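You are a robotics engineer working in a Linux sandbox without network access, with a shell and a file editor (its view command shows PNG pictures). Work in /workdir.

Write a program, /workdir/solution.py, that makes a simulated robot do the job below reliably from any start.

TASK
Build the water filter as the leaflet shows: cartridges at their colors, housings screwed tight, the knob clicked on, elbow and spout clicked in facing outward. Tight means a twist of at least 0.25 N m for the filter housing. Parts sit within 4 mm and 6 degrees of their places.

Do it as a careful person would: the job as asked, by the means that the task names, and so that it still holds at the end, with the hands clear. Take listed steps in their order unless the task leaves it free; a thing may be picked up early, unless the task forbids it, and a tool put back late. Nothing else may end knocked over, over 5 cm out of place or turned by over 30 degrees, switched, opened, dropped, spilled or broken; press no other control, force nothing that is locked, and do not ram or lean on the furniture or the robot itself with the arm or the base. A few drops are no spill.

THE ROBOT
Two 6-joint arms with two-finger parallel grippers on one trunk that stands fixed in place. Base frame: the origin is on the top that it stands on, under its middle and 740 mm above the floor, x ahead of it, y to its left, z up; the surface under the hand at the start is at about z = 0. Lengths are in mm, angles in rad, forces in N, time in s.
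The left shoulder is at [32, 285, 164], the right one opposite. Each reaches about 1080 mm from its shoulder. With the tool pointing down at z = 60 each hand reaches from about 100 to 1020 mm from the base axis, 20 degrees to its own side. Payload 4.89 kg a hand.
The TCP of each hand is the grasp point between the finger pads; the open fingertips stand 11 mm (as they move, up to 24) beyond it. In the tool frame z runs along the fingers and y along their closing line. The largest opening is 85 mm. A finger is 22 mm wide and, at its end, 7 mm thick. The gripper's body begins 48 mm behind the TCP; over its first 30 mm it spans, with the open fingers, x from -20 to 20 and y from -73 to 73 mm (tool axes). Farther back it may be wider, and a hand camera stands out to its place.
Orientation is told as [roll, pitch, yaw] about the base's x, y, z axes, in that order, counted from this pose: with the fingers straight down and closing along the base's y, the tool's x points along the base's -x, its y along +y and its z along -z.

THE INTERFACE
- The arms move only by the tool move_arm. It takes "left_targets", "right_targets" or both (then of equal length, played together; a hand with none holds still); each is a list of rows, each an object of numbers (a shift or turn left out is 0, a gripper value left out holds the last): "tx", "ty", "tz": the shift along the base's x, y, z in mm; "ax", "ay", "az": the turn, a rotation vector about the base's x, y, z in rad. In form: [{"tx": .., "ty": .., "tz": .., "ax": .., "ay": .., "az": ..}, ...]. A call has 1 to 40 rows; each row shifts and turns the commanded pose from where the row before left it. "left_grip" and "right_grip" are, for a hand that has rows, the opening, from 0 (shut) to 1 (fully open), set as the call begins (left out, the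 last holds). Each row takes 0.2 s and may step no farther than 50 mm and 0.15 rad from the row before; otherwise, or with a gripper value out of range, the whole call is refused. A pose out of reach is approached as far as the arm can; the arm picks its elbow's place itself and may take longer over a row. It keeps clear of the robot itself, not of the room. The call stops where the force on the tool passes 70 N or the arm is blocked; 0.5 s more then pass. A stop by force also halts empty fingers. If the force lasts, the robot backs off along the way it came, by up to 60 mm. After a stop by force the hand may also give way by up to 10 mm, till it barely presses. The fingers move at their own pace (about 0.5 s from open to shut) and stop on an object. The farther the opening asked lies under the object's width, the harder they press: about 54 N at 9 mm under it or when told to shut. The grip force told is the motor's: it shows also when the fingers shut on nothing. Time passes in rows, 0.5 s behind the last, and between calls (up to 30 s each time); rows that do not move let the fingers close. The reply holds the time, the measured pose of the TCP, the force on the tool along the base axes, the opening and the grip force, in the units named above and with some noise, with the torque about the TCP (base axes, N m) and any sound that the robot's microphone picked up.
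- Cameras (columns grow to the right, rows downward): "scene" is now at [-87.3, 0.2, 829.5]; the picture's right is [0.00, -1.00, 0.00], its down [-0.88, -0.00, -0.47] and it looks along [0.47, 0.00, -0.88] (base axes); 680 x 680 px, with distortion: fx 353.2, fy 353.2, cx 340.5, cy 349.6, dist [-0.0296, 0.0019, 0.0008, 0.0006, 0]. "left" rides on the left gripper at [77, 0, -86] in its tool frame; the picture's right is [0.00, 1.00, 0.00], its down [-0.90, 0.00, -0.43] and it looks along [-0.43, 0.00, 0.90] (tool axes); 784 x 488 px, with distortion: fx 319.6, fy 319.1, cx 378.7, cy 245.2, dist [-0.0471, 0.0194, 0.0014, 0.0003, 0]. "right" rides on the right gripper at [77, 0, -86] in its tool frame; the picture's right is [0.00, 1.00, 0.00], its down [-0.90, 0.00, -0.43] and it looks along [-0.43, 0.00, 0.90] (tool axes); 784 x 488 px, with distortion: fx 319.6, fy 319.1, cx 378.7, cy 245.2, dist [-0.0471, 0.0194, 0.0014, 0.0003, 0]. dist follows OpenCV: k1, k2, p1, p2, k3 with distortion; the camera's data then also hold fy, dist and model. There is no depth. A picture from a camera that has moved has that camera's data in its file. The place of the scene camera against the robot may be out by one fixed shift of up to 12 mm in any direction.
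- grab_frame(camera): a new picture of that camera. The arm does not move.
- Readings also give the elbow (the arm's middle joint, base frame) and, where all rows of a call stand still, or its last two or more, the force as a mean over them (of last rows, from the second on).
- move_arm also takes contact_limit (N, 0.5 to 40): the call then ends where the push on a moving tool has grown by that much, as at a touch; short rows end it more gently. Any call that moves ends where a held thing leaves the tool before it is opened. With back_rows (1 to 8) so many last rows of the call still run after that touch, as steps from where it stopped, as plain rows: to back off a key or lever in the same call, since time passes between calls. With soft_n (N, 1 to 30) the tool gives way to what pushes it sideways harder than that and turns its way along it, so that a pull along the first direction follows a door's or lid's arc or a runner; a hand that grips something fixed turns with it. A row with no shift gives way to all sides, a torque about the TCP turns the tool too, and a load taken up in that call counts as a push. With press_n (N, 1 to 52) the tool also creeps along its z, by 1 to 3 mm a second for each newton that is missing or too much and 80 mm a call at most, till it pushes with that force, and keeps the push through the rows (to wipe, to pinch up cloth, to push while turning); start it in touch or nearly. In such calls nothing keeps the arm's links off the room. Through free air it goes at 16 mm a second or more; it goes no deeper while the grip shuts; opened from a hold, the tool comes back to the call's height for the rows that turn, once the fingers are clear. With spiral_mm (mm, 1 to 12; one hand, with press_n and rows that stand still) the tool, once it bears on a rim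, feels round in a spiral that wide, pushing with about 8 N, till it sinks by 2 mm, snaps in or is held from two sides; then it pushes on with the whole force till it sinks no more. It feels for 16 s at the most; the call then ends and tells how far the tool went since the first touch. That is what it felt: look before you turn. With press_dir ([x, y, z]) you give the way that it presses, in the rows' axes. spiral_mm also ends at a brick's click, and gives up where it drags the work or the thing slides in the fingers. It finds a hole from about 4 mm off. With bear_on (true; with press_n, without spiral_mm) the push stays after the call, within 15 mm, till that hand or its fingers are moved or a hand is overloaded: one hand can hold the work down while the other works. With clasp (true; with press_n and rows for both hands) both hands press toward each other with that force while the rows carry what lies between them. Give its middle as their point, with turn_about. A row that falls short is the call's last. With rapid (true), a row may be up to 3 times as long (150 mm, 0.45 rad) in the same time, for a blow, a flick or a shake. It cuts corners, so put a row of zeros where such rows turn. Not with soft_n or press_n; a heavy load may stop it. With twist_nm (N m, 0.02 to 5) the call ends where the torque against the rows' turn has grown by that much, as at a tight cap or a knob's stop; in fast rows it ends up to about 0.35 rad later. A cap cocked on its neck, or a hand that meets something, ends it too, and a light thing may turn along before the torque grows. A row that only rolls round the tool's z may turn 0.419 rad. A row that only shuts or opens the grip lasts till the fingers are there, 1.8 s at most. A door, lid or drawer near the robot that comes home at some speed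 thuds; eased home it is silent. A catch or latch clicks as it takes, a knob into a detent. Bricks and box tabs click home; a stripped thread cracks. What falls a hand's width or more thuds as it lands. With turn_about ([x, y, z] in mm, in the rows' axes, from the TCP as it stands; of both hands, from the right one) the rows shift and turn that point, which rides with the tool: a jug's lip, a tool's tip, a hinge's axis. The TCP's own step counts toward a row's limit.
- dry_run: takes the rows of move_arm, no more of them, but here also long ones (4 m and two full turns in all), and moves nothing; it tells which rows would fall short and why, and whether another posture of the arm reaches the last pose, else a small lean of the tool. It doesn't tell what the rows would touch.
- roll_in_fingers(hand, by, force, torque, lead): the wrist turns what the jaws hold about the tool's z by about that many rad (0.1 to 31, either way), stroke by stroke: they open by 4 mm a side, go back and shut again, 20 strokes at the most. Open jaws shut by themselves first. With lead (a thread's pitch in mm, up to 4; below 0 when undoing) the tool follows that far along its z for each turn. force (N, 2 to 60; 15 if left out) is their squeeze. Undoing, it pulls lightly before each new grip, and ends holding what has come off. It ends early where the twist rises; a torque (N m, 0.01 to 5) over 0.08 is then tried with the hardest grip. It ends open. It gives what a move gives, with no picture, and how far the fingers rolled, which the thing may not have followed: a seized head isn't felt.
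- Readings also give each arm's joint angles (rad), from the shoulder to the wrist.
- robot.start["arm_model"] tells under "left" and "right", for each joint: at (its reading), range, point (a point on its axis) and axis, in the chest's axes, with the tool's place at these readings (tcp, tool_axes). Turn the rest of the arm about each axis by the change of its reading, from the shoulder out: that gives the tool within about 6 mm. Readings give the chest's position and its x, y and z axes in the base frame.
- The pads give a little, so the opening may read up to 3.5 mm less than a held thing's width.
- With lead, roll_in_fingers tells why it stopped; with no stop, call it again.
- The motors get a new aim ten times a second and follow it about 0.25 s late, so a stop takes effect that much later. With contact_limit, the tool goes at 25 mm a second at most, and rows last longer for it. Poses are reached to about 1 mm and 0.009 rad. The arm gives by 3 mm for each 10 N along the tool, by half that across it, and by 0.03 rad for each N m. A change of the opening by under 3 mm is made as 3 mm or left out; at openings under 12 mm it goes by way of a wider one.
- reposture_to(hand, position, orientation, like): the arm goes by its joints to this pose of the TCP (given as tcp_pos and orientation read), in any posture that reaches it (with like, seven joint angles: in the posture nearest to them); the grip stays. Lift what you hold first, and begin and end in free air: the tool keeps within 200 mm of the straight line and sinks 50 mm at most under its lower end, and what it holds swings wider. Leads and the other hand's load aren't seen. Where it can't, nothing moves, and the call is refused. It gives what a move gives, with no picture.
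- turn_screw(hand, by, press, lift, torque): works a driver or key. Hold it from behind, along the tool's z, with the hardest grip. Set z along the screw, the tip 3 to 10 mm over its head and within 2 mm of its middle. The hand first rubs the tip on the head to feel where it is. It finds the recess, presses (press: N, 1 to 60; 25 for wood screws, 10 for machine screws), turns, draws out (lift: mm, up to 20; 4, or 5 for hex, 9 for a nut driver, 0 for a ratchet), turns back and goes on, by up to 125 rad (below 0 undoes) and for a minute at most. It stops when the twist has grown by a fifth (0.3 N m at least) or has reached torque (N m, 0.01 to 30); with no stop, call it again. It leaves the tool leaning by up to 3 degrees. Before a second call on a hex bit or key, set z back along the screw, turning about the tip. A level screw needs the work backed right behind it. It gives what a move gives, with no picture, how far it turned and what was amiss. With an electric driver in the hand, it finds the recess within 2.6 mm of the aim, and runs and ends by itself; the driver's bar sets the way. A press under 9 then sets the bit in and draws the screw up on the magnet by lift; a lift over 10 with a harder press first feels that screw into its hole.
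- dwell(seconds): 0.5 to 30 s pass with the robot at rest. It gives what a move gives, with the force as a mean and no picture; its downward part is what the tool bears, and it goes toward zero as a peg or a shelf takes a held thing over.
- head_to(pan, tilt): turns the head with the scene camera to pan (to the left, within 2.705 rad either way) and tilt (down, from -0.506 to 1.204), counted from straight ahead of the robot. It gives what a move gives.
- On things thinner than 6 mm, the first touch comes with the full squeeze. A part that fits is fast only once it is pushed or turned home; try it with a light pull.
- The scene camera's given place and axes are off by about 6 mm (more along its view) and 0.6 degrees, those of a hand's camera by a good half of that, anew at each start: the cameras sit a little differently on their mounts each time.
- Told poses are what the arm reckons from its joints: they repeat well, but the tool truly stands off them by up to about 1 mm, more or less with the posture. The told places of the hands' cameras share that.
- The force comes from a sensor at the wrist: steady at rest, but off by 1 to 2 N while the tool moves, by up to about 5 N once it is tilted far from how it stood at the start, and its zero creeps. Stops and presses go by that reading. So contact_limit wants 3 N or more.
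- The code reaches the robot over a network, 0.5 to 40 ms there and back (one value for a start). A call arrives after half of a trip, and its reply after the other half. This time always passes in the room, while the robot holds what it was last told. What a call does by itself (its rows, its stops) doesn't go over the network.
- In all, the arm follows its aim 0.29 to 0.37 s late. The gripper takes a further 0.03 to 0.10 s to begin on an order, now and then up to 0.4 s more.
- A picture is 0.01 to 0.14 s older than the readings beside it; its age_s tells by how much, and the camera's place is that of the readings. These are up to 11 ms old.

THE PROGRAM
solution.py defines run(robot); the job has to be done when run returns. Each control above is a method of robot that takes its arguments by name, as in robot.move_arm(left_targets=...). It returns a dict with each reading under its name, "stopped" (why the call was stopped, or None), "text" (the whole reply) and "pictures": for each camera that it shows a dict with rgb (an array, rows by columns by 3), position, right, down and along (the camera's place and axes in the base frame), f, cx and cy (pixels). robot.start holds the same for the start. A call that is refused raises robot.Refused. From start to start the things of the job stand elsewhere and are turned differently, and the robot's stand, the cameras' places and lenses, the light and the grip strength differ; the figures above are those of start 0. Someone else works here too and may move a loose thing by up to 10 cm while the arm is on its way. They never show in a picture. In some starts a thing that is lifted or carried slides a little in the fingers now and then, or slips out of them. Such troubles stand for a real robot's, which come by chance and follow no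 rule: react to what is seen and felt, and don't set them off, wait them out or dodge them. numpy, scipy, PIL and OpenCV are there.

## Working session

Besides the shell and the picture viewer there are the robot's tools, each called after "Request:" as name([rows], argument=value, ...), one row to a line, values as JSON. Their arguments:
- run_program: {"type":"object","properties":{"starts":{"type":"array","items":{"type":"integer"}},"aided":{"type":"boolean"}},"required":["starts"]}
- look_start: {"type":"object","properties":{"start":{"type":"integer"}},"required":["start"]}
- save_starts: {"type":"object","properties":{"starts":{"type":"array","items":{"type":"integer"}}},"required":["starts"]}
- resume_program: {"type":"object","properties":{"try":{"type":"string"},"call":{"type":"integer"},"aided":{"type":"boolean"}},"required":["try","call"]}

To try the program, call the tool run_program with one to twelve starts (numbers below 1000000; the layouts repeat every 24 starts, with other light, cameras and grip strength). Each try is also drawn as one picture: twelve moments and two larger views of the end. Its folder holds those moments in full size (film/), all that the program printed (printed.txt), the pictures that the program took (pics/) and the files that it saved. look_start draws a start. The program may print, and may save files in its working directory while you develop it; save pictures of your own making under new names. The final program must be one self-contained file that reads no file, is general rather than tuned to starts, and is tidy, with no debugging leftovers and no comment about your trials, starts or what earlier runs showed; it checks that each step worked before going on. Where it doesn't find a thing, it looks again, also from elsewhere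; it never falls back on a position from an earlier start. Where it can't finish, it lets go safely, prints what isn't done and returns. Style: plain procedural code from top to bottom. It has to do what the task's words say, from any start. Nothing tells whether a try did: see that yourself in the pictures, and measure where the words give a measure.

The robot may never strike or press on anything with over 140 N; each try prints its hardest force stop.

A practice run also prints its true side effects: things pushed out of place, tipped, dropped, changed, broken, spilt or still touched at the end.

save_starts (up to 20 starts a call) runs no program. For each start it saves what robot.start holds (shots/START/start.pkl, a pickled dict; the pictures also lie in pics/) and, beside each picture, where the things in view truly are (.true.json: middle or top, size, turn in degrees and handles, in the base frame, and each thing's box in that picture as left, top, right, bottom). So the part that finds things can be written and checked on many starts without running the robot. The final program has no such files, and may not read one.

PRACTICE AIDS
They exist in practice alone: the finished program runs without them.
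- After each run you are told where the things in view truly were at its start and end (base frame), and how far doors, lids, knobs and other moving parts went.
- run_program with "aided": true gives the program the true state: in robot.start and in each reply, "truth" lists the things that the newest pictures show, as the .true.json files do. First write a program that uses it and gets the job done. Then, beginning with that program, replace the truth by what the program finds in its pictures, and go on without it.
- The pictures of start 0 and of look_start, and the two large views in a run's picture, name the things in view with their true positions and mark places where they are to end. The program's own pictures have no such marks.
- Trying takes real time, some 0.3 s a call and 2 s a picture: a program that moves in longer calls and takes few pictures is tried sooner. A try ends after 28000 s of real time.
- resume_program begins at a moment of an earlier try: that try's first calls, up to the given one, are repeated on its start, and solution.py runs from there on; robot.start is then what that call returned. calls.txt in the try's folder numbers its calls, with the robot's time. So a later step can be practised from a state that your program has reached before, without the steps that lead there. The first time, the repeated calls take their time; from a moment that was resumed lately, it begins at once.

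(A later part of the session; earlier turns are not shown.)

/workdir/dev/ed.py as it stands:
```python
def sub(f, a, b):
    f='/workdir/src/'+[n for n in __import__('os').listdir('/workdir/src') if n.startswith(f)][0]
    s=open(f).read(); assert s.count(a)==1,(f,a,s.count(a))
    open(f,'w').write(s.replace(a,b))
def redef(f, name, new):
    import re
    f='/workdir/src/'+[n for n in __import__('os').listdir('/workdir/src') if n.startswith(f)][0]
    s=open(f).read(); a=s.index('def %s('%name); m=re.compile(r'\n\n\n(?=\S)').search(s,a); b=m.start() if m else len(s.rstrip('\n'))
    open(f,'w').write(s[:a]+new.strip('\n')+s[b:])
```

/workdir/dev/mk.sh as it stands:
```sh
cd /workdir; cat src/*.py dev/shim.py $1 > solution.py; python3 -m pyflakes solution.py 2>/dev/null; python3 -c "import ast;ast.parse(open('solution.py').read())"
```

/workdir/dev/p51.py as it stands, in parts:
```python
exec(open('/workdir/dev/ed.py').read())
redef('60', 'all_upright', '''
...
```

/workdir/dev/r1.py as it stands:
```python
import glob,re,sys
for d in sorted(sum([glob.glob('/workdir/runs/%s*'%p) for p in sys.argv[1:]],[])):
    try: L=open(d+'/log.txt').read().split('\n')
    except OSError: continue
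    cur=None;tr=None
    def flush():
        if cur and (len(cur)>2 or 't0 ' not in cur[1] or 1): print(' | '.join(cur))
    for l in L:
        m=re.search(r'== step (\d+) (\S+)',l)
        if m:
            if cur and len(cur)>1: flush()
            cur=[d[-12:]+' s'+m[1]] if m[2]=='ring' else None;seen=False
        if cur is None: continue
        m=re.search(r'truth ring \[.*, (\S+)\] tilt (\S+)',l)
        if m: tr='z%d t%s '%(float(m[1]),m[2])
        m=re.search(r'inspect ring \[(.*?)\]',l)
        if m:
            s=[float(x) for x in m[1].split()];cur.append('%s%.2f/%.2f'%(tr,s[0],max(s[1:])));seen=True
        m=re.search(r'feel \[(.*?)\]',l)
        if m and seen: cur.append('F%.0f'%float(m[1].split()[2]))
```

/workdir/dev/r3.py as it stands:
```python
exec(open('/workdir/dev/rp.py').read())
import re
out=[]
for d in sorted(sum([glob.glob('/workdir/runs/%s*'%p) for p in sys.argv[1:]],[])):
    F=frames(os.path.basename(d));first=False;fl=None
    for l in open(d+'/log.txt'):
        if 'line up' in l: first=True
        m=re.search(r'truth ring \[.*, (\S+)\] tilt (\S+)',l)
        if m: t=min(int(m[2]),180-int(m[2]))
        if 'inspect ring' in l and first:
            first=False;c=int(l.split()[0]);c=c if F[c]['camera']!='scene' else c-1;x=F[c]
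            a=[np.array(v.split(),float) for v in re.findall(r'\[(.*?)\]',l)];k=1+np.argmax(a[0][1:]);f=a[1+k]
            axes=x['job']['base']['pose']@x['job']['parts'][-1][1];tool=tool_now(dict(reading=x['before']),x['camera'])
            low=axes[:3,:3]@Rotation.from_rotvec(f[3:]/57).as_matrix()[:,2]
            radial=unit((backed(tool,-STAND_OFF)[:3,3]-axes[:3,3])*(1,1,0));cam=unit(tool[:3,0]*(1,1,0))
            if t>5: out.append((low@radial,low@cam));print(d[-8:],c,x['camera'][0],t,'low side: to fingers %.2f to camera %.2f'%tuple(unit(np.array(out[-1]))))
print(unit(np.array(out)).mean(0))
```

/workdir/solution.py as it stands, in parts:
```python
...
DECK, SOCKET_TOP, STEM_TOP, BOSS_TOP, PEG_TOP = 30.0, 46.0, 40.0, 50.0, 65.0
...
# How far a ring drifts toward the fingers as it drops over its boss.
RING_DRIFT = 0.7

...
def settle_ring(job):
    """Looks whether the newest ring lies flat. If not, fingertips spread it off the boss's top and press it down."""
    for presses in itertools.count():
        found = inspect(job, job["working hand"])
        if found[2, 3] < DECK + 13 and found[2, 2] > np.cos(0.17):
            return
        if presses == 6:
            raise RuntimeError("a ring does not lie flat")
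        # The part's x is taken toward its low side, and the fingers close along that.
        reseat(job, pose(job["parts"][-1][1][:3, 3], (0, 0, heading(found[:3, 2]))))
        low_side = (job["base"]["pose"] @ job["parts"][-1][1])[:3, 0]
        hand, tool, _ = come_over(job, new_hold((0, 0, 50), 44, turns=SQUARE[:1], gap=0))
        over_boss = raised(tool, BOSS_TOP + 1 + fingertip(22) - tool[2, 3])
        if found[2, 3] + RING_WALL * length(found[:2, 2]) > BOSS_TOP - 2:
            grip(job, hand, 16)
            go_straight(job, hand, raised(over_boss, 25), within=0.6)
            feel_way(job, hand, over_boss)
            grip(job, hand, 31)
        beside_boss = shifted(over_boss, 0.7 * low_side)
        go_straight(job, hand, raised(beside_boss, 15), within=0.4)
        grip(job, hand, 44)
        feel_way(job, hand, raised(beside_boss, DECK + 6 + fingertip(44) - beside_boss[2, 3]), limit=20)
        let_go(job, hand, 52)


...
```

Request:
run_program(starts=[400,401,402,403,404,405,406,407,408], aided=true)

```text
start 400: the program ran to its end; ended at 359 s after 160 calls; force stops 0; side effects: none; picture: runs/058_start400/film.png
truly, at the start (base frame, mm): water filter base middle [177.0, -68.0, 33.0], turned 75.0 degrees; seal ring middle [261.0, -360.0, 15.0], turned -77.0 degrees; white filter cartridge middle [425.0, 211.0, 45.0], turned 116.0 degrees; black filter cartridge middle [265.0, 316.0, 45.0], turned 2.0 degrees; green filter cartridge middle [332.0, 285.0, 45.0], turned 176.0 degrees; filter housing middle [398.0, 84.0, 28.0], turned 24.0 degrees; filter housing middle [462.0, 352.0, 28.0], turned 109.0 degrees; filter housing middle [570.0, 224.0, 28.0], turned -77.0 degrees; inlet elbow middle [420.0, -253.0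, 9.0], turned -172.0 degrees; flow knob middle [319.0, -282.0, 11.0], turned 82.0 degrees; filter spout middle [550.0, -441.0, 10.0], turned 82.0 degrees; water filter leaflet middle [610.0, -87.0, 133.0], turned -86.0 degrees; spout holder middle [526.0, -393.0, 11.0], turned -84.0 degrees
truly, at the end (base frame, mm): water filter base middle [177.0, -68.0, 33.0], turned 75.0 degrees; seal ring middle [175.0, -77.0, 33.0], turned 166.0 degrees; seal ring middle [198.0, 8.0, 33.0], turned 79.0 degrees; black filter cartridge middle [265.0, 316.0, 45.0], turned 2.0 degrees; seal ring middle [150.0, -166.0, 33.0], turned -109.0 degrees; green filter cartridge middle [332.0, 285.0, 45.0], turned 176.0 degrees; filter housing middle [398.0, 84.0, 28.0], turned 24.0 degrees; filter housing middle [462.0, 352.0, 28.0], turned 109.0 degrees; filter housing middle [570.0, 224.0, 28.0], turned -77.0 degrees; inlet elbow middle [131.0, -233.0, 55.0], turned 74.0 degrees; flow knob middle [319.0, -282.0, 11.0], turned 82.0 degrees; filter spout middle [550.0, -441.0, 10.0], turned 82.0 degrees; water filter leaflet middle [610.0, -87.0, 133.0], turned -86.0 degrees
stopped after the rings

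start 401: the program ran to its end; ended at 352 s after 168 calls; force stops 0; side effects: none; picture: runs/058_start401/film.png
truly, at the start (base frame, mm): water filter base middle [293.0, -3.0, 33.0], turned -7.0 degrees; seal ring middle [195.0, -196.0, 15.0], turned -82.0 degrees; white filter cartridge middle [149.0, 120.0, 45.0], turned 117.0 degrees; seal ring middle [208.0, -280.0, 15.0], turned -82.0 degrees; black filter cartridge middle [403.0, 467.0, 45.0], turned 73.0 degrees; seal ring middle [220.0, -363.0, 15.0], turned -82.0 degrees; green filter cartridge middle [243.0, 269.0, 45.0], turned -44.0 degrees; filter housing middle [361.0, 160.0, 28.0], turned 98.0 degrees; filter housing middle [350.0, 279.0, 57.0], turned -97.0 degrees; filter housing middle [507.0, 278.0, 28.0], turned 110.0 degrees; inlet elbow middle [416.0, -424.0, 9.0], turned 146.0 degrees; flow knob middle [294.0, -353.0, 11.0], turned -49.0 degrees; filter spout middle [427.0, -505.0, 10.0], turned -139.0 degrees; water filter leaflet middle [609.0, -67.0, 133.0], turned -87.0 degrees; spout holder middle [447.0, -345.0, 11.0], turned -90.0 degrees
truly, at the end (base frame, mm): water filter base middle [293.0, -3.0, 33.0], turned -7.0 degrees; seal ring middle [194.0, 8.0, 33.0], turned 132.0 degrees; white filter cartridge middle [149.0, 120.0, 45.0], turned 117.0 degrees; seal ring middle [282.0, -1.0, 33.0], turned -56.0 degrees; black filter cartridge middle [403.0, 467.0, 45.0], turned 73.0 degrees; seal ring middle [372.0, -12.0, 33.0], turned -111.0 degrees; green filter cartridge middle [243.0, 269.0, 45.0], turned -44.0 degrees; filter housing middle [361.0, 160.0, 28.0], turned 98.0 degrees; filter housing middle [350.0, 279.0, 57.0], turned -97.0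 degrees; filter housing middle [507.0, 278.0, 28.0], turned 110.0 degrees; inlet elbow middle [123.0, 17.0, 55.0], turned -6.0 degrees; flow knob middle [294.0, -353.0, 11.0], turned -49.0 degrees; filter spout middle [427.0, -505.0, 10.0], turned -139.0 degrees; water filter leaflet middle [609.0, -67.0, 133.0], turned -87.0 degrees; seal rest middle [208.0, -280.0, 6.0], turned -82.0 degrees; spout holder middle [447.0, -345.0, 11.0], turned -90.0 degrees
stopped after the rings

start 402: the program ran to its end; ended at 324 s after 156 calls; force stops 0; side effects: none; picture: runs/058_start402/film.png
truly, at the start (base frame, mm): water filter base middle [152.0, -38.0, 33.0], turned -92.0 degrees; seal ring middle [326.0, -237.0, 15.0], turned -98.0 degrees; white filter cartridge middle [260.0, 303.0, 45.0], turned 141.0 degrees; seal ring middle [314.0, -321.0, 15.0], turned -98.0 degrees; seal ring middle [302.0, -404.0, 15.0], turned -98.0 degrees; green filter cartridge middle [176.0, 356.0, 45.0], turned 7.0 degrees; filter housing middle [315.0, 182.0, 28.0], turned -94.0 degrees; filter housing middle [378.0, 379.0, 28.0], turned -35.0 degrees; filter housing middle [426.0, 263.0, 57.0], turned -94.0 degrees; inlet elbow middle [438.0, -125.0, 9.0], turned -161.0 degrees; flow knob middle [353.0, -60.0, 11.0], turned 148.0 degrees; filter spout middle [487.0, -435.0, 89.0], turned -97.0 degrees; water filter leaflet middle [590.0, -45.0, 133.0], turned -90.0 degrees; spout holder middle [504.0, -380.0, 11.0], turned -117.0 degrees; seal rest middle [314.0, -321.0, 6.0], turned -98.0 degrees
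truly, at the end (base frame, mm): water filter base middle [152.0, -38.0, 33.0], turned -92.0 degrees; seal ring middle [149.0, -117.0, 33.0], turned -100.0 degrees; white filter cartridge middle [260.0, 303.0, 45.0], turned 141.0 degrees; seal ring middle [152.0, -28.0, 33.0], turned -140.0 degrees; black filter cartridge middle [273.0, 471.0, 45.0], turned 110.0 degrees; seal ring middle [156.0, 61.0, 33.0], turned 168.0 degrees; green filter cartridge middle [176.0, 356.0, 45.0], turned 7.0 degrees; filter housing middle [315.0, 182.0, 28.0], turned -94.0 degrees; filter housing middle [378.0, 379.0, 28.0], turned -35.0 degrees; filter housing middle [426.0, 263.0, 57.0], turned -94.0 degrees; inlet elbow middle [157.0, 133.0, 55.0], turned -92.0 degrees; flow knob middle [353.0, -60.0, 11.0], turned 148.0 degrees; filter spout middle [487.0, -435.0, 89.0], turned -97.0 degrees; seal rest middle [314.0, -321.0, 6.0], turned -98.0 degrees; water filter leaflet middle [590.0, -45.0, 133.0], turned -90.0 degrees
stopped after the rings

start 403: the program ran to its end; ended at 428 s after 151 calls; force stops 0; side effects: none; picture: runs/058_start403/film.png
truly, at the start (base frame, mm): water filter base middle [307.0, 54.0, 33.0], turned 26.0 degrees; seal ring middle [84.0, -128.0, 15.0], turned -54.0 degrees; white filter cartridge middle [329.0, 319.0, 45.0], turned 71.0 degrees; seal ring middle [134.0, -196.0, 15.0], turned -54.0 degrees; seal ring middle [183.0, -264.0, 15.0], turned -54.0 degrees; green filter cartridge middle [209.0, 433.0, 45.0], turned 149.0 degrees; filter housing middle [248.0, 234.0, 28.0], turned 9.0 degrees; filter housing middle [424.0, 511.0, 28.0], turned 53.0 degrees; filter housing middle [447.0, 343.0, 28.0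], turned 156.0 degrees; inlet elbow middle [590.0, -149.0, 9.0], turned -108.0 degrees; flow knob middle [434.0, -173.0, 11.0], turned 45.0 degrees; filter spout middle [444.0, -324.0, 10.0], turned 138.0 degrees; water filter leaflet middle [638.0, 130.0, 133.0], turned -92.0 degrees; spout holder middle [407.0, -275.0, 11.0], turned -89.0 degrees
truly, at the end (base frame, mm): water filter base middle [307.0, 54.0, 33.0], turned 26.0 degrees; seal ring middle [84.0, -128.0, 15.0], turned -54.0 degrees; white filter cartridge middle [329.0, 319.0, 45.0], turned 71.0 degrees; seal ring middle [134.0, -196.0, 15.0], turned -54.0 degrees; black filter cartridge middle [271.0, 568.0, 45.0], turned -132.0 degrees; seal ring middle [183.0, -264.0, 15.0], turned -54.0 degrees; green filter cartridge middle [209.0, 433.0, 45.0], turned 149.0 degrees; filter housing middle [248.0, 234.0, 28.0], turned 9.0 degrees; filter housing middle [424.0, 511.0, 28.0], turned 53.0 degrees; filter housing middle [447.0, 343.0, 28.0], turned 156.0 degrees; inlet elbow middle [590.0, -149.0, 9.0], turned -108.0 degrees; flow knob middle [434.0, -173.0, 11.0], turned 45.0 degrees; filter spout middle [444.0, -324.0, 10.0], turned 138.0 degrees
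Trouble: there is no way to take the elbow.
Trouble: there is no way to take the elbow.
Trouble: there is no way to take the elbow.
Trouble: there is no way to take the elbow.
Trouble: there is no way to take the elbow.
Trouble: there is no way to take the elbow.
Trouble: there is no way to take the elbow.
Trouble: there is no way to take the elbow.
Not done: elbow, ring, ring, ring, white cartridge, black cartridge, green cartridge, housing, housing, housing, knob, spout

start 404: the program ran to its end; ended at 668 s after 217 calls; force stops 0; side effects: none; picture: runs/058_start404/film.png
truly, at the start (base frame, mm): water filter base middle [304.0, 62.0, 33.0], turned 150.0 degrees; seal ring middle [146.0, -129.0, 15.0], turned -87.0 degrees; white filter cartridge middle [267.0, 253.0, 45.0], turned 73.0 degrees; seal ring middle [151.0, -214.0, 15.0], turned -87.0 degrees; seal ring middle [155.0, -298.0, 15.0], turned -87.0 degrees; green filter cartridge middle [211.0, 334.0, 45.0], turned -4.0 degrees; filter housing middle [374.0, 397.0, 28.0], turned 161.0 degrees; filter housing middle [411.0, 494.0, 28.0], turned -12.0 degrees; filter housing middle [446.0, 299.0, 28.0], turned -6.0 degrees; inlet elbow middle [318.0, -210.0, 9.0], turned -116.0 degrees; flow knob middle [321.0, -128.0, 11.0], turned -137.0 degrees; filter spout middle [578.0, -244.0, 10.0], turned 38.0 degrees; water filter leaflet middle [641.0, 90.0, 133.0], turned -90.0 degrees; spout holder middle [447.0, -245.0, 11.0], turned -90.0 degrees
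truly, at the end (base frame, mm): water filter base middle [304.0, 62.0, 33.0], turned 150.0 degrees; seal ring middle [146.0, -129.0, 15.0], turned -87.0 degrees; white filter cartridge middle [267.0, 253.0, 45.0], turned 73.0 degrees; seal ring middle [151.0, -214.0, 15.0], turned -87.0 degrees; black filter cartridge middle [235.0, 464.0, 45.0], turned 70.0 degrees; seal ring middle [155.0, -298.0, 15.0], turned -87.0 degrees; green filter cartridge middle [211.0, 334.0, 45.0], turned -4.0 degrees; filter housing middle [374.0, 397.0, 28.0], turned 161.0 degrees; filter housing middle [411.0, 494.0, 28.0], turned -12.0 degrees; filter housing middle [446.0, 299.0, 28.0], turned -6.0 degrees; inlet elbow middle [415.0, -171.0, 9.0], turned -73.0 degrees; flow knob middle [321.0, -128.0, 11.0], turned -137.0 degrees; filter spout middle [578.0, -244.0, 10.0], turned 38.0 degrees
Trouble: the right arm was stopped on its way.
Trouble: there is no way to take the elbow.
Trouble: there is no way to take the elbow.
Trouble: there is no way to take the elbow.
Trouble: there is no way to take the elbow.
Trouble: there is no way to take the elbow.
Trouble: there is no way to take the elbow.
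Trouble: there is no way to take the elbow.
Not done: elbow, ring, ring, ring, white cartridge, black cartridge, green cartridge, housing, housing, housing, knob, spout

start 405: the program ran to its end; ended at 386 s after 179 calls; force stops 0; side effects: none; picture: runs/058_start405/film.png
truly, at the start (base frame, mm): water filter base middle [287.0, -140.0, 33.0], turned -13.0 degrees; seal ring middle [244.0, -311.0, 15.0], turned -92.0 degrees; white filter cartridge middle [212.0, 85.0, 45.0], turned -28.0 degrees; seal ring middle [241.0, -395.0, 15.0], turned -92.0 degrees; black filter cartridge middle [254.0, 398.0, 45.0], turned 167.0 degrees; seal ring middle [238.0, -479.0, 15.0], turned -92.0 degrees; green filter cartridge middle [120.0, 179.0, 45.0], turned -76.0 degrees; filter housing middle [369.0, 64.0, 28.0], turned -92.0 degrees; filter housing middle [274.0, 249.0, 28.0], turned 82.0 degrees; filter housing middle [412.0, 212.0, 28.0], turned 20.0 degrees; inlet elbow middle [428.0, -294.0, 9.0], turned 72.0 degrees; flow knob middle [306.0, -276.0, 11.0], turned 88.0 degrees; filter spout middle [444.0, -447.0, 10.0], turned -16.0 degrees; water filter leaflet middle [643.0, -104.0, 133.0], turned -88.0 degrees; spout holder middle [483.0, -433.0, 11.0], turned -71.0 degrees; seal rest middle [241.0, -395.0, 6.0], turned -92.0 degrees
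truly, at the end (base frame, mm): water filter base middle [287.0, -140.0, 33.0], turned -13.0 degrees; seal ring middle [190.0, -119.0, 33.0], turned 134.0 degrees; white filter cartridge middle [212.0, 85.0, 45.0], turned -28.0 degrees; seal ring middle [277.0, -137.0, 33.0], turned -35.0 degrees; seal ring middle [365.0, -156.0, 33.0], turned -93.0 degrees; green filter cartridge middle [120.0, 179.0, 45.0], turned -76.0 degrees; filter housing middle [369.0, 64.0, 28.0], turned -92.0 degrees; filter housing middle [274.0, 249.0, 28.0], turned 82.0 degrees; filter housing middle [412.0, 212.0, 28.0], turned 20.0 degrees; inlet elbow middle [120.0, -103.0, 55.0], turned -12.0 degrees; flow knob middle [306.0, -276.0, 11.0], turned 88.0 degrees; filter spout middle [444.0, -447.0, 10.0], turned -16.0 degrees; water filter leaflet middle [643.0, -104.0, 133.0], turned -88.0 degrees; seal rest middle [242.0, -378.0, 6.0], turned -92.0 degrees; spout holder middle [483.0, -433.0, 11.0], turned -71.0 degrees
stopped after the rings

start 406: the program ran to its end; ended at 339 s after 157 calls; force stops 0; side effects: none; picture: runs/058_start406/film.png
truly, at the start (base frame, mm): water filter base middle [324.0, -11.0, 33.0], turned 46.0 degrees; seal ring middle [159.0, -276.0, 15.0], turned -53.0 degrees; white filter cartridge middle [260.0, 237.0, 45.0], turned -76.0 degrees; seal ring middle [210.0, -343.0, 15.0], turned -53.0 degrees; black filter cartridge middle [226.0, 435.0, 45.0], turned -51.0 degrees; seal ring middle [261.0, -410.0, 15.0], turned -53.0 degrees; green filter cartridge middle [244.0, 366.0, 45.0], turned 137.0 degrees; filter housing middle [418.0, 247.0, 28.0], turned 121.0 degrees; filter housing middle [457.0, 423.0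, 28.0], turned -135.0 degrees; filter housing middle [551.0, 264.0, 28.0], turned -110.0 degrees; inlet elbow middle [555.0, -309.0, 9.0], turned -102.0 degrees; flow knob middle [437.0, -254.0, 11.0], turned 163.0 degrees; filter spout middle [622.0, -389.0, 10.0], turned 117.0 degrees; water filter leaflet middle [618.0, -34.0, 133.0], turned -92.0 degrees; spout holder middle [449.0, -344.0, 11.0], turned -97.0 degrees
truly, at the end (base frame, mm): water filter base middle [324.0, -11.0, 33.0], turned 46.0 degrees; seal ring middle [254.0, -82.0, 33.0], turned -107.0 degrees; white filter cartridge middle [260.0, 237.0, 45.0], turned -76.0 degrees; seal ring middle [318.0, -18.0, 33.0], turned 147.0 degrees; black filter cartridge middle [226.0, 435.0, 45.0], turned -51.0 degrees; seal ring middle [381.0, 47.0, 33.0], turned -163.0 degrees; green filter cartridge middle [244.0, 366.0, 45.0], turned 137.0 degrees; filter housing middle [418.0, 247.0, 28.0], turned 121.0 degrees; filter housing middle [457.0, 423.0, 28.0], turned -135.0 degrees; filter housing middle [551.0, 264.0, 28.0], turned -110.0 degrees; inlet elbow middle [205.0, -134.0, 55.0], turned 46.0 degrees; flow knob middle [437.0, -254.0, 11.0], turned 163.0 degrees; filter spout middle [622.0, -389.0, 10.0], turned 117.0 degrees; water filter leaflet middle [618.0, -34.0, 133.0], turned -92.0 degrees; spout holder middle [449.0, -344.0, 11.0], turned -97.0 degrees
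stopped after the rings

start 407: the program ran to its end; ended at 465 s after 158 calls; force stops 0; side effects: none; picture: runs/058_start407/film.png
truly, at the start (base frame, mm): water filter base middle [280.0, 44.0, 33.0], turned 145.0 degrees; seal ring middle [249.0, -190.0, 15.0], turned -88.0 degrees; white filter cartridge middle [244.0, 251.0, 45.0], turned -92.0 degrees; seal ring middle [252.0, -274.0, 15.0], turned -88.0 degrees; seal ring middle [255.0, -358.0, 15.0], turned -88.0 degrees; green filter cartridge middle [201.0, 362.0, 45.0], turned 53.0 degrees; filter housing middle [389.0, 326.0, 28.0], turned 128.0 degrees; filter housing middle [361.0, 482.0, 28.0], turned 16.0 degrees; filter housing middle [498.0, 496.0, 28.0], turned -4.0 degrees; inlet elbow middle [530.0, -181.0, 9.0], turned 100.0 degrees; flow knob middle [313.0, -197.0, 11.0], turned 61.0 degrees; filter spout middle [456.0, -380.0, 10.0], turned 36.0 degrees; water filter leaflet middle [603.0, 92.0, 133.0], turned -84.0 degrees; spout holder middle [447.0, -245.0, 11.0], turned -90.0 degrees; seal rest middle [252.0, -274.0, 6.0], turned -88.0 degrees
truly, at the end (base frame, mm): water filter base middle [280.0, 44.0, 33.0], turned 145.0 degrees; seal ring middle [249.0, -190.0, 15.0], turned -88.0 degrees; white filter cartridge middle [244.0, 251.0, 45.0], turned -92.0 degrees; seal ring middle [252.0, -274.0, 15.0], turned -88.0 degrees; black filter cartridge middle [168.0, 532.0, 45.0], turned -79.0 degrees; seal ring middle [255.0, -358.0, 15.0], turned -88.0 degrees; green filter cartridge middle [201.0, 362.0, 45.0], turned 53.0 degrees; filter housing middle [389.0, 326.0, 28.0], turned 128.0 degrees; filter housing middle [361.0, 482.0,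 28.0], turned 16.0 degrees; filter housing middle [498.0, 496.0, 28.0], turned -4.0 degrees; inlet elbow middle [530.0, -181.0, 9.0], turned 100.0 degrees; flow knob middle [313.0, -197.0, 11.0], turned 61.0 degrees; filter spout middle [456.0, -380.0, 10.0], turned 36.0 degrees
Trouble: there is no way to take the elbow.
Trouble: there is no way to take the elbow.
Trouble: there is no way to take the elbow.
Trouble: there is no way to take the elbow.
Trouble: there is no way to take the elbow.
Trouble: there is no way to take the elbow.
Trouble: there is no way to take the elbow.
Trouble: there is no way to take the elbow.
Not done: elbow, ring, ring, ring, white cartridge, black cartridge, green cartridge, housing, housing, housing, knob, spout

start 408: the program ran to its end; ended at 442 s after 223 calls; force stops 0; side effects: none; picture: runs/058_start408/film.png
truly, at the start (base frame, mm): water filter base middle [177.0, -10.0, 33.0], turned 89.0 degrees; seal ring middle [281.0, -266.0, 15.0], turned -80.0 degrees; white filter cartridge middle [358.0, 122.0, 45.0], turned 51.0 degrees; seal ring middle [296.0, -349.0, 15.0], turned -80.0 degrees; black filter cartridge middle [404.0, 474.0, 45.0], turned -133.0 degrees; seal ring middle [311.0, -432.0, 15.0], turned -80.0 degrees; green filter cartridge middle [172.0, 278.0, 45.0], turned 60.0 degrees; filter housing middle [364.0, 257.0, 28.0], turned 39.0 degrees; filter housing middle [272.0, 393.0, 28.0], turned 173.0 degrees; filter housing middle [604.0, 307.0, 28.0], turned -35.0 degrees; inlet elbow middle [431.0, -217.0, 9.0], turned -32.0 degrees; flow knob middle [354.0, -124.0, 11.0], turned -126.0 degrees; filter spout middle [533.0, -439.0, 10.0], turned -20.0 degrees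; spout holder middle [457.0, -389.0, 11.0], turned -79.0 degrees; water filter leaflet middle [594.0, 10.0, 133.0], turned -87.0 degrees; seal rest middle [296.0, -349.0, 6.0], turned -80.0 degrees
truly, at the end (base frame, mm): water filter base middle [177.0, -10.0, 33.0], turned 89.0 degrees; seal ring middle [178.0, 70.0, 33.0], turned 158.0 degrees; white filter cartridge middle [358.0, 122.0, 45.0], turned 51.0 degrees; seal ring middle [178.0, -20.0, 33.0], turned 101.0 degrees; black filter cartridge middle [404.0, 474.0, 45.0], turned -133.0 degrees; seal ring middle [175.0, -111.0, 33.0], turned 73.0 degrees; green filter cartridge middle [172.0, 278.0, 45.0], turned 60.0 degrees; filter housing middle [364.0, 257.0, 28.0], turned 39.0 degrees; filter housing middle [272.0, 393.0, 28.0], turned 173.0 degrees; filter housing middle [604.0, 307.0, 28.0], turned -35.0 degrees; inlet elbow middle [173.0, -181.0, 55.0], turned 88.0 degrees; flow knob middle [354.0, -124.0, 11.0], turned -126.0 degrees; filter spout middle [533.0, -439.0, 10.0], turned -20.0 degrees; water filter leaflet middle [594.0, 10.0, 133.0], turned -87.0 degrees
stopped after the rings
```

```bash
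cd /workdir && for s in 211 212 215; do echo == $s; grep -E "shift|put aside|== step 0" runs/055_start$s/log.txt | head -6; done; echo; grep -E "TROUBLE|fetch|put aside|shift|nudge" runs/058_start404/log.txt | head -20; echo; python3 dev/r1.py 058; grep -h drift runs/058_start40[0125678]/log.txt | awk '{printf "%s ", $NF} END {print ""}'; python3 dev/r3.py 058
```

```text
== 211
  33 shift elbow -inf
  50 shift spout 1.448068847042841
  66 == step 0 elbow 193.1
== 212
  33 shift spout -inf
  50 == step 0 elbow 154.3
== 215
  33 shift elbow -inf
  50 shift spout -inf
  66 == step 0 elbow 201.4

  33 fetch elbow right [ 334.45 -228.29   10.98] lie [-0.72 -0.   -0.7 ] merit 6.3
  43 TROUBLE RuntimeError('the right arm was stopped on its way') | stopped in row 17 (right hand): the held thing left the tool; the commanded pose is now the measured one [430.8 -76.1 119.9]
  73 nudge elbow right [ 443.54 -165.48   22.44] [ 481.92 -182.72   26.97] [-53.33  20.12   0.  ] [ 0.  0. -1.]
 102 TROUBLE RuntimeError('there is no way to take the elbow') | None [ 415.6 -171.5  238.6]
 118 TROUBLE RuntimeError('there is no way to take the elbow') | None [418.9 262.6 230.9]
 136 TROUBLE RuntimeError('there is no way to take the elbow') | None [420.2 -79.1 229.5]
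 154 TROUBLE RuntimeError('there is no way to take the elbow') | None [419.9 262.4 230.8]
 176 TROUBLE RuntimeError('there is no way to take the elbow') | None [ 188.2 -129.3  179. ]
 192 TROUBLE RuntimeError('there is no way to take the elbow') | None [420.3 262.5 230.6]
 214 TROUBLE RuntimeError('there is no way to take the elbow') | None [ 197.1 -297.1  179.1]

058_start400 s1 | z33 t0 0.85/0.85
058_start400 s2 | z33 t0 0.91/0.88
058_start401 s1 | z33 t0 0.89/0.91
058_start401 s2 | z33 t0 0.79/0.86
058_start402 s1 | z33 t0 0.89/0.88
058_start402 s2 | z33 t0 0.89/0.88
058_start405 s1 | z41 t15 0.70/0.82 | z41 t15 0.54/0.76 | F-1 | z33 t0 0.82/0.87
058_start405 s2 | z33 t0 0.86/0.88
058_start406 s1 | z33 t0 0.92/0.93
058_start406 s2 | z33 t0 0.85/0.86
058_start408 s1 | z33 t0 0.81/0.85
058_start408 s2 | z43 t22 0.62/0.79 | z43 t22 0.43/0.69 | F15 | z43 t19 0.35/0.70 | z43 t19 0.39/0.74 | F15 | z43 t18 0.64/0.84 | z43 t18 0.58/0.83 | F11 | z43 t21 0.57/0.68 | z43 t21 0.46/0.75 | F-0 | F-1 | z33 t0 0.83/0.84
0.6 1.2 0.6 1.2 0.6 1.2 0.6 1.2 1.2 0.6 1.2 0.6 1.2 0.6 1.2 0.6 0.6 1.2 0.6 1.2 0.6 0.6 0.6 0.6 0.6 0.6 0.6 0.6 1.2 0.6 1.2 0.6 
start405 111 l 15 low side: to fingers 1.00 to camera -0.02
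start408 136 r 22 low side: to fingers -0.64 to camera 0.77
[0.18 0.38]
```

```bash
cd /workdir && for s in 400 401 402 405 406 408; do echo -n "$s: "; grep -E "drift|truth ring" runs/058_start$s/log.txt | sed -E 's/.*drift /D/; s/.*tilt (\S+).*/t\1/' | tr '\n' ' '; echo; done; grep -nE "== step|line up|feel|inspect|truth" runs/058_start408/log.txt | sed -n '1,200p' | awk '/== step 2/,/== step 3/' | cut -c1-190
```

```text
400: D0.6 D1.2 t0 D0.6 t0 t0 t0 t0 t0 t0 D1.2 t0 t0 t0 t0 t0 
401: D0.6 D1.2 t0 D0.6 t0 t0 t0 t0 t0 t0 D1.2 t0 t0 t0 t0 t0 t0 
402: D1.2 D0.6 t0 D1.2 t0 t0 t0 t0 t0 D0.6 t0 t0 t0 t0 t0 
405: D1.2 D0.6 t15 t15 t0 D1.2 t0 t0 t0 t0 t0 D0.6 t0 t0 t0 t0 t0 t0 
406: D0.6 D1.2 t0 D0.6 t0 t0 t0 t0 t0 t0 t0 D1.2 t0 t0 t0 t0 t0 
408: D1.2 D0.6 t0 D1.2 t0 t0 t0 t0 t22 t22 t19 t19 t18 t18 t21 t21 t0 D0.6 t0 t0 t0 t0 t0 
101: 106 == step 2 ring 241.6
103: 109       truth ring [175.0, -111.0, 33.0] tilt 0 yaw 73.0
106: 114   feel [-0.11  0.16  2.84] [0.1, 0.5, 0.7] stopped in row 29 (right hand): the forc
108: 120   feel [0.09 0.66 0.14] [0.1, 0.5, 0.4] 
109: 122       truth ring [175.0, -111.0, 33.0] tilt 0 yaw 73.0
112: 122   line up [  0.61   0.56 -35.82]
113: 125       truth ring [175.0, -111.0, 33.0] tilt 0 yaw 73.0
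116: 125   line up [-0.   -0.33  0.77]
117: 128   feel [0.24 0.56 0.16] [-0.6, 0.1, 0.2] 
118: 129       truth ring [175.0, -111.0, 33.0] tilt 0 yaw 73.0
121: 129   line up [-0.21 -0.33 -0.4 ]
122: 136       truth ring [177.0, -20.0, 43.0] tilt 22 yaw 101.0
124: 136   inspect ring [0.62 0.79 0.78] [ 0.49 -1.57  0.01  0.01 -0.07 -0.  ] [ -0.11  -0.01   9.93   3.73 -19.54   2.48] [ -0.05  -0.08   9.65   3.94 -19.51   1.81]
125: 139       truth ring [177.0, -20.0, 43.0] tilt 22 yaw 101.0
127: 139   inspect ring [0.43 0.69 0.68] [ 0.11  1.5  -0.1  -0.04  0.02 -0.  ] [ 0.15  0.4   9.15  0.7  21.12  2.32] [ 0.11 -0.39 11.49  0.98 21.11  4.79]
128: 145   feel [ 0.04 -0.77 14.69] [-1.6, -1.7, 3.4] stopped in row 22 (right hand): the forc
129: 148       truth ring [177.0, -20.0, 43.0] tilt 19 yaw 99.0
131: 148   inspect ring [0.35 0.7  0.69] [ 0.65  2.77 -0.15 -0.06  0.06  0.  ] [-0.35  0.27  8.92 -4.98 16.87 -0.94] [-0.37 -0.85 12.01 -4.82 17.08  2.35]
132: 151       truth ring [177.0, -20.0, 43.0] tilt 19 yaw 99.0
134: 151   inspect ring [0.39 0.72 0.74] [ 0.59  2.43 -0.16 -0.03  0.06  0.  ] [-0.29  0.11  9.18  0.46 18.17 -0.39] [-0.35 -1.09 12.5  -0.31 18.14 -4.76]
135: 157   feel [ 0.82  0.01 14.79] [-0.9, -0.3, 2.2] stopped in row 22 (right hand): the forc
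136: 160       truth ring [177.0, -20.0, 43.0] tilt 18 yaw 97.0
138: 160   inspect ring [0.64 0.84 0.84] [ 0.31  2.1  -0.09 -0.01  0.04 -0.  ] [-0.46  0.55  8.73  7.19 14.78  1.27] [-0.45  0.57  8.67  7.28 14.71  1.92]
139: 163       truth ring [177.0, -20.0, 43.0] tilt 18 yaw 97.0
141: 163   inspect ring [0.58 0.83 0.83] [ 0.54 -1.63 -0.24  0.03  0.06 -0.  ] [-0.3   0.48 10.46 -3.1  16.43 -0.64] [-0.26  1.56 13.84 -3.88 16.16 -5.82]
142: 169   feel [-0.54 -0.76 10.59] [-1.6, 0.3, 2.5] stopped in row 26 (right hand): the forc
143: 172       truth ring [176.0, -20.0, 43.0] tilt 21 yaw 98.0
145: 172   inspect ring [0.57 0.68 0.64] [ 0.16 -0.47  0.12  0.03  0.    0.  ] [  0.27   2.93  17.65 -23.9   -2.45   8.77] [  0.28   2.86  17.53 -23.01  -2.29   6.92]
146: 175       truth ring [176.0, -20.0, 43.0] tilt 21 yaw 98.0
148: 175   inspect ring [0.46 0.75 0.75] [ 0.52  1.61 -0.27 -0.02  0.04  0.  ] [-0.25  0.03  9.58  5.18 18.63  3.74] [-0.25 -0.32 10.57  3.81 19.33 -2.79]
149: 181   feel [-0.34 -0.34 -0.35] [0.4, 0.8, 0.7] 
150: 188   feel [ 0.29 -0.09 -0.71] [0.0, 0.3, 0.9] 
151: 191       truth ring [178.0, -20.0, 33.0] tilt 0 yaw 101.0
153: 191   inspect ring [0.83 0.82 0.84] [-0.14 -1.32 -0.18  0.12 -0.01 -0.  ] [-0.16 -4.01  7.87  5.25 -0.3  -7.95] [-0.13 -3.06  5.35  5.79 -0.36 -6.94]
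155: 191 == step 3 ring 383.1
```

```bash
cd /workdir && cat >> dev/r1.py <<'E'
    if cur and len(cur)>1: flush()
E
python3 dev/r1.py 05 049 048 047 | grep F | sed -E 's/ [0-9.]+\/[0-9.]+//g'; grep -n "RING_WALL\s*[,=]" src/*.py | head -3; grep -n "def fingertip" -A6 src/*.py
```

```text
/047_start26 s3 | z43 t20 | z43 t20 | F16 | z43 t18 | z43 t18 | F10 | z42 t16 | z42 t16 | F-1 | z33 t0 | z33 t0 | F-1 | z33 t0
/047_start44 s2 | z43 t18 | z43 t18 | F0 | z33 t0
/047_start46 s1 | z43 t19 | z43 t19 | F0 | F-0 | z33 t0
/047_start46 s3 | z42 t15 | z42 t15 | F-0 | z33 t0
/047_start47 s2 | z33 t0 | z33 t0 | F-2 | z33 t0
/047_start56 s2 | z43 t20 | z43 t20 | F-0 | F11 | z43 t19 | z43 t19 | F-1 | F-0 | z33 t0
/047_start56 s3 | z41 t16 | z41 t16 | F-1 | z33 t0
/049_start35 s3 | z45 t31 | z45 t31 | F4 | F0 | z43 t25 | z43 t25 | F0 | F0 | z33 t0
/050_start37 s2 | z43 t19 | z43 t19 | F-1 | F10 | z41 t16 | z41 t16 | F-0 | F-0 | z33 t0
/053_start50 s2 | z43 t161 | z43 t161 | F11 | z42 t161 | z42 t161 | F0 | F-1 | z33 t180
/053_start50 s3 | z42 t16 | z42 t16 | F-0 | z33 t0
/053_start51 s3 | z43 t17 | z43 t17 | F-1 | F-0 | z33 t0
/053_start57 s3 | z41 t16 | z41 t16 | F-1 | z33 t0
/053_start58 s2 | z43 t21 | z43 t21 | F0 | F-1 | z33 t0
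/053_start58 s3 | z43 t19 | z43 t19 | F-2 | z33 t0
/053_start65 s2 | z43 t20 | z43 t20 | F0 | F14 | z42 t17 | z42 t17 | F-1 | z33 t0
/053_start65 s3 | z42 t15 | z42 t15 | F-0 | F-0 | z33 t0
054_start200 s3 | z43 t18 | z43 t18 | F-1 | F-1 | z33 t0
054_start201 s3 | z43 t21 | z43 t21 | F-1 | F12 | z43 t20 | z43 t20 | F-0 | z33 t0
054_start202 s2 | z43 t19 | z43 t19 | F-0 | z33 t0
054_start203 s2 | z43 t17 | z43 t17 | F-0 | z33 t0
054_start203 s3 | z43 t19 | z43 t19 | F11 | z43 t20 | z43 t20 | F-0 | F15 | z43 t19 | z43 t19 | F-1 | z33 t0
054_start205 s2 | z42 t16 | z42 t16 | F-0 | F-2 | z33 t0
055_start208 s2 | z43 t19 | z43 t19 | F1 | F-0 | z33 t0
055_start208 s3 | z42 t17 | z42 t17 | F-1 | z33 t0
055_start209 s2 | z43 t19 | z43 t19 | F-0 | F-1 | z33 t0
055_start209 s3 | z43 t21 | z43 t21 | F-1 | F12 | z43 t19 | z43 t19 | F11 | z42 t18 | z42 t18 | F-1 | F-1 | z33 t0
055_start210 s2 | z43 t22 | z43 t22 | F15 | z33 t0
055_start213 s1 | z42 t15 | z42 t15 | F-2 | z33 t0
055_start215 s2 | z45 t31 | z45 t31 | F3 | F3 | z44 t27 | z44 t27 | F0 | F13 | z33 t0
055_start215 s3 | z43 t18 | z43 t18 | F0 | z33 t0
055_start229 s2 | z43 t21 | z43 t21 | F-0 | z33 t0
057_start317 s1 | z43 t20 | z43 t20 | F11 | z43 t20 | z43 t20 | F0 | F-0 | z33 t0
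058_start405 s1 | z41 t15 | z41 t15 | F-1 | z33 t0
058_start408 s2 | z43 t22 | z43 t22 | F15 | z43 t19 | z43 t19 | F15 | z43 t18 | z43 t18 | F11 | z43 t21 | z43 t21 | F-0 | F-1 | z33 t0
src/70_grasps.py:16:RING_WALL, PAD_HALF, PAD_DEPTH = 23.3, 11.0, 13.0
src/30_arm.py:81:def fingertip(opening):
src/30_arm.py-82-    """How far the fingertips stand beyond the TCP; the fingers swing on links."""
src/30_arm.py-83-    return np.sqrt(57.5 ** 2 - (opening / 2 - 5.6) ** 2) - 32.8
src/30_arm.py-84-
src/30_arm.py-85-
src/30_arm.py-86-def tip_corners(tools, opening):
src/30_arm.py-87-    """The outer corners of the fingertips, for rows of tool poses."""
```

```bash
cd /workdir && python3 - <<'E'
exec(open('/workdir/dev/ed.py').read())
sub('80','RING_DRIFT = 0.7','RING_DRIFT = 0.9')
sub('90','> BOSS_TOP - 2:','> BOSS_TOP - 4:')
E
sh dev/mk.sh; grep -n "RING_DRIFT =\|BOSS_TOP - 4" solution.py
```

```text
1783:RING_DRIFT = 0.9
2061:        if found[2, 3] + RING_WALL * length(found[:2, 2]) > BOSS_TOP - 4:
```

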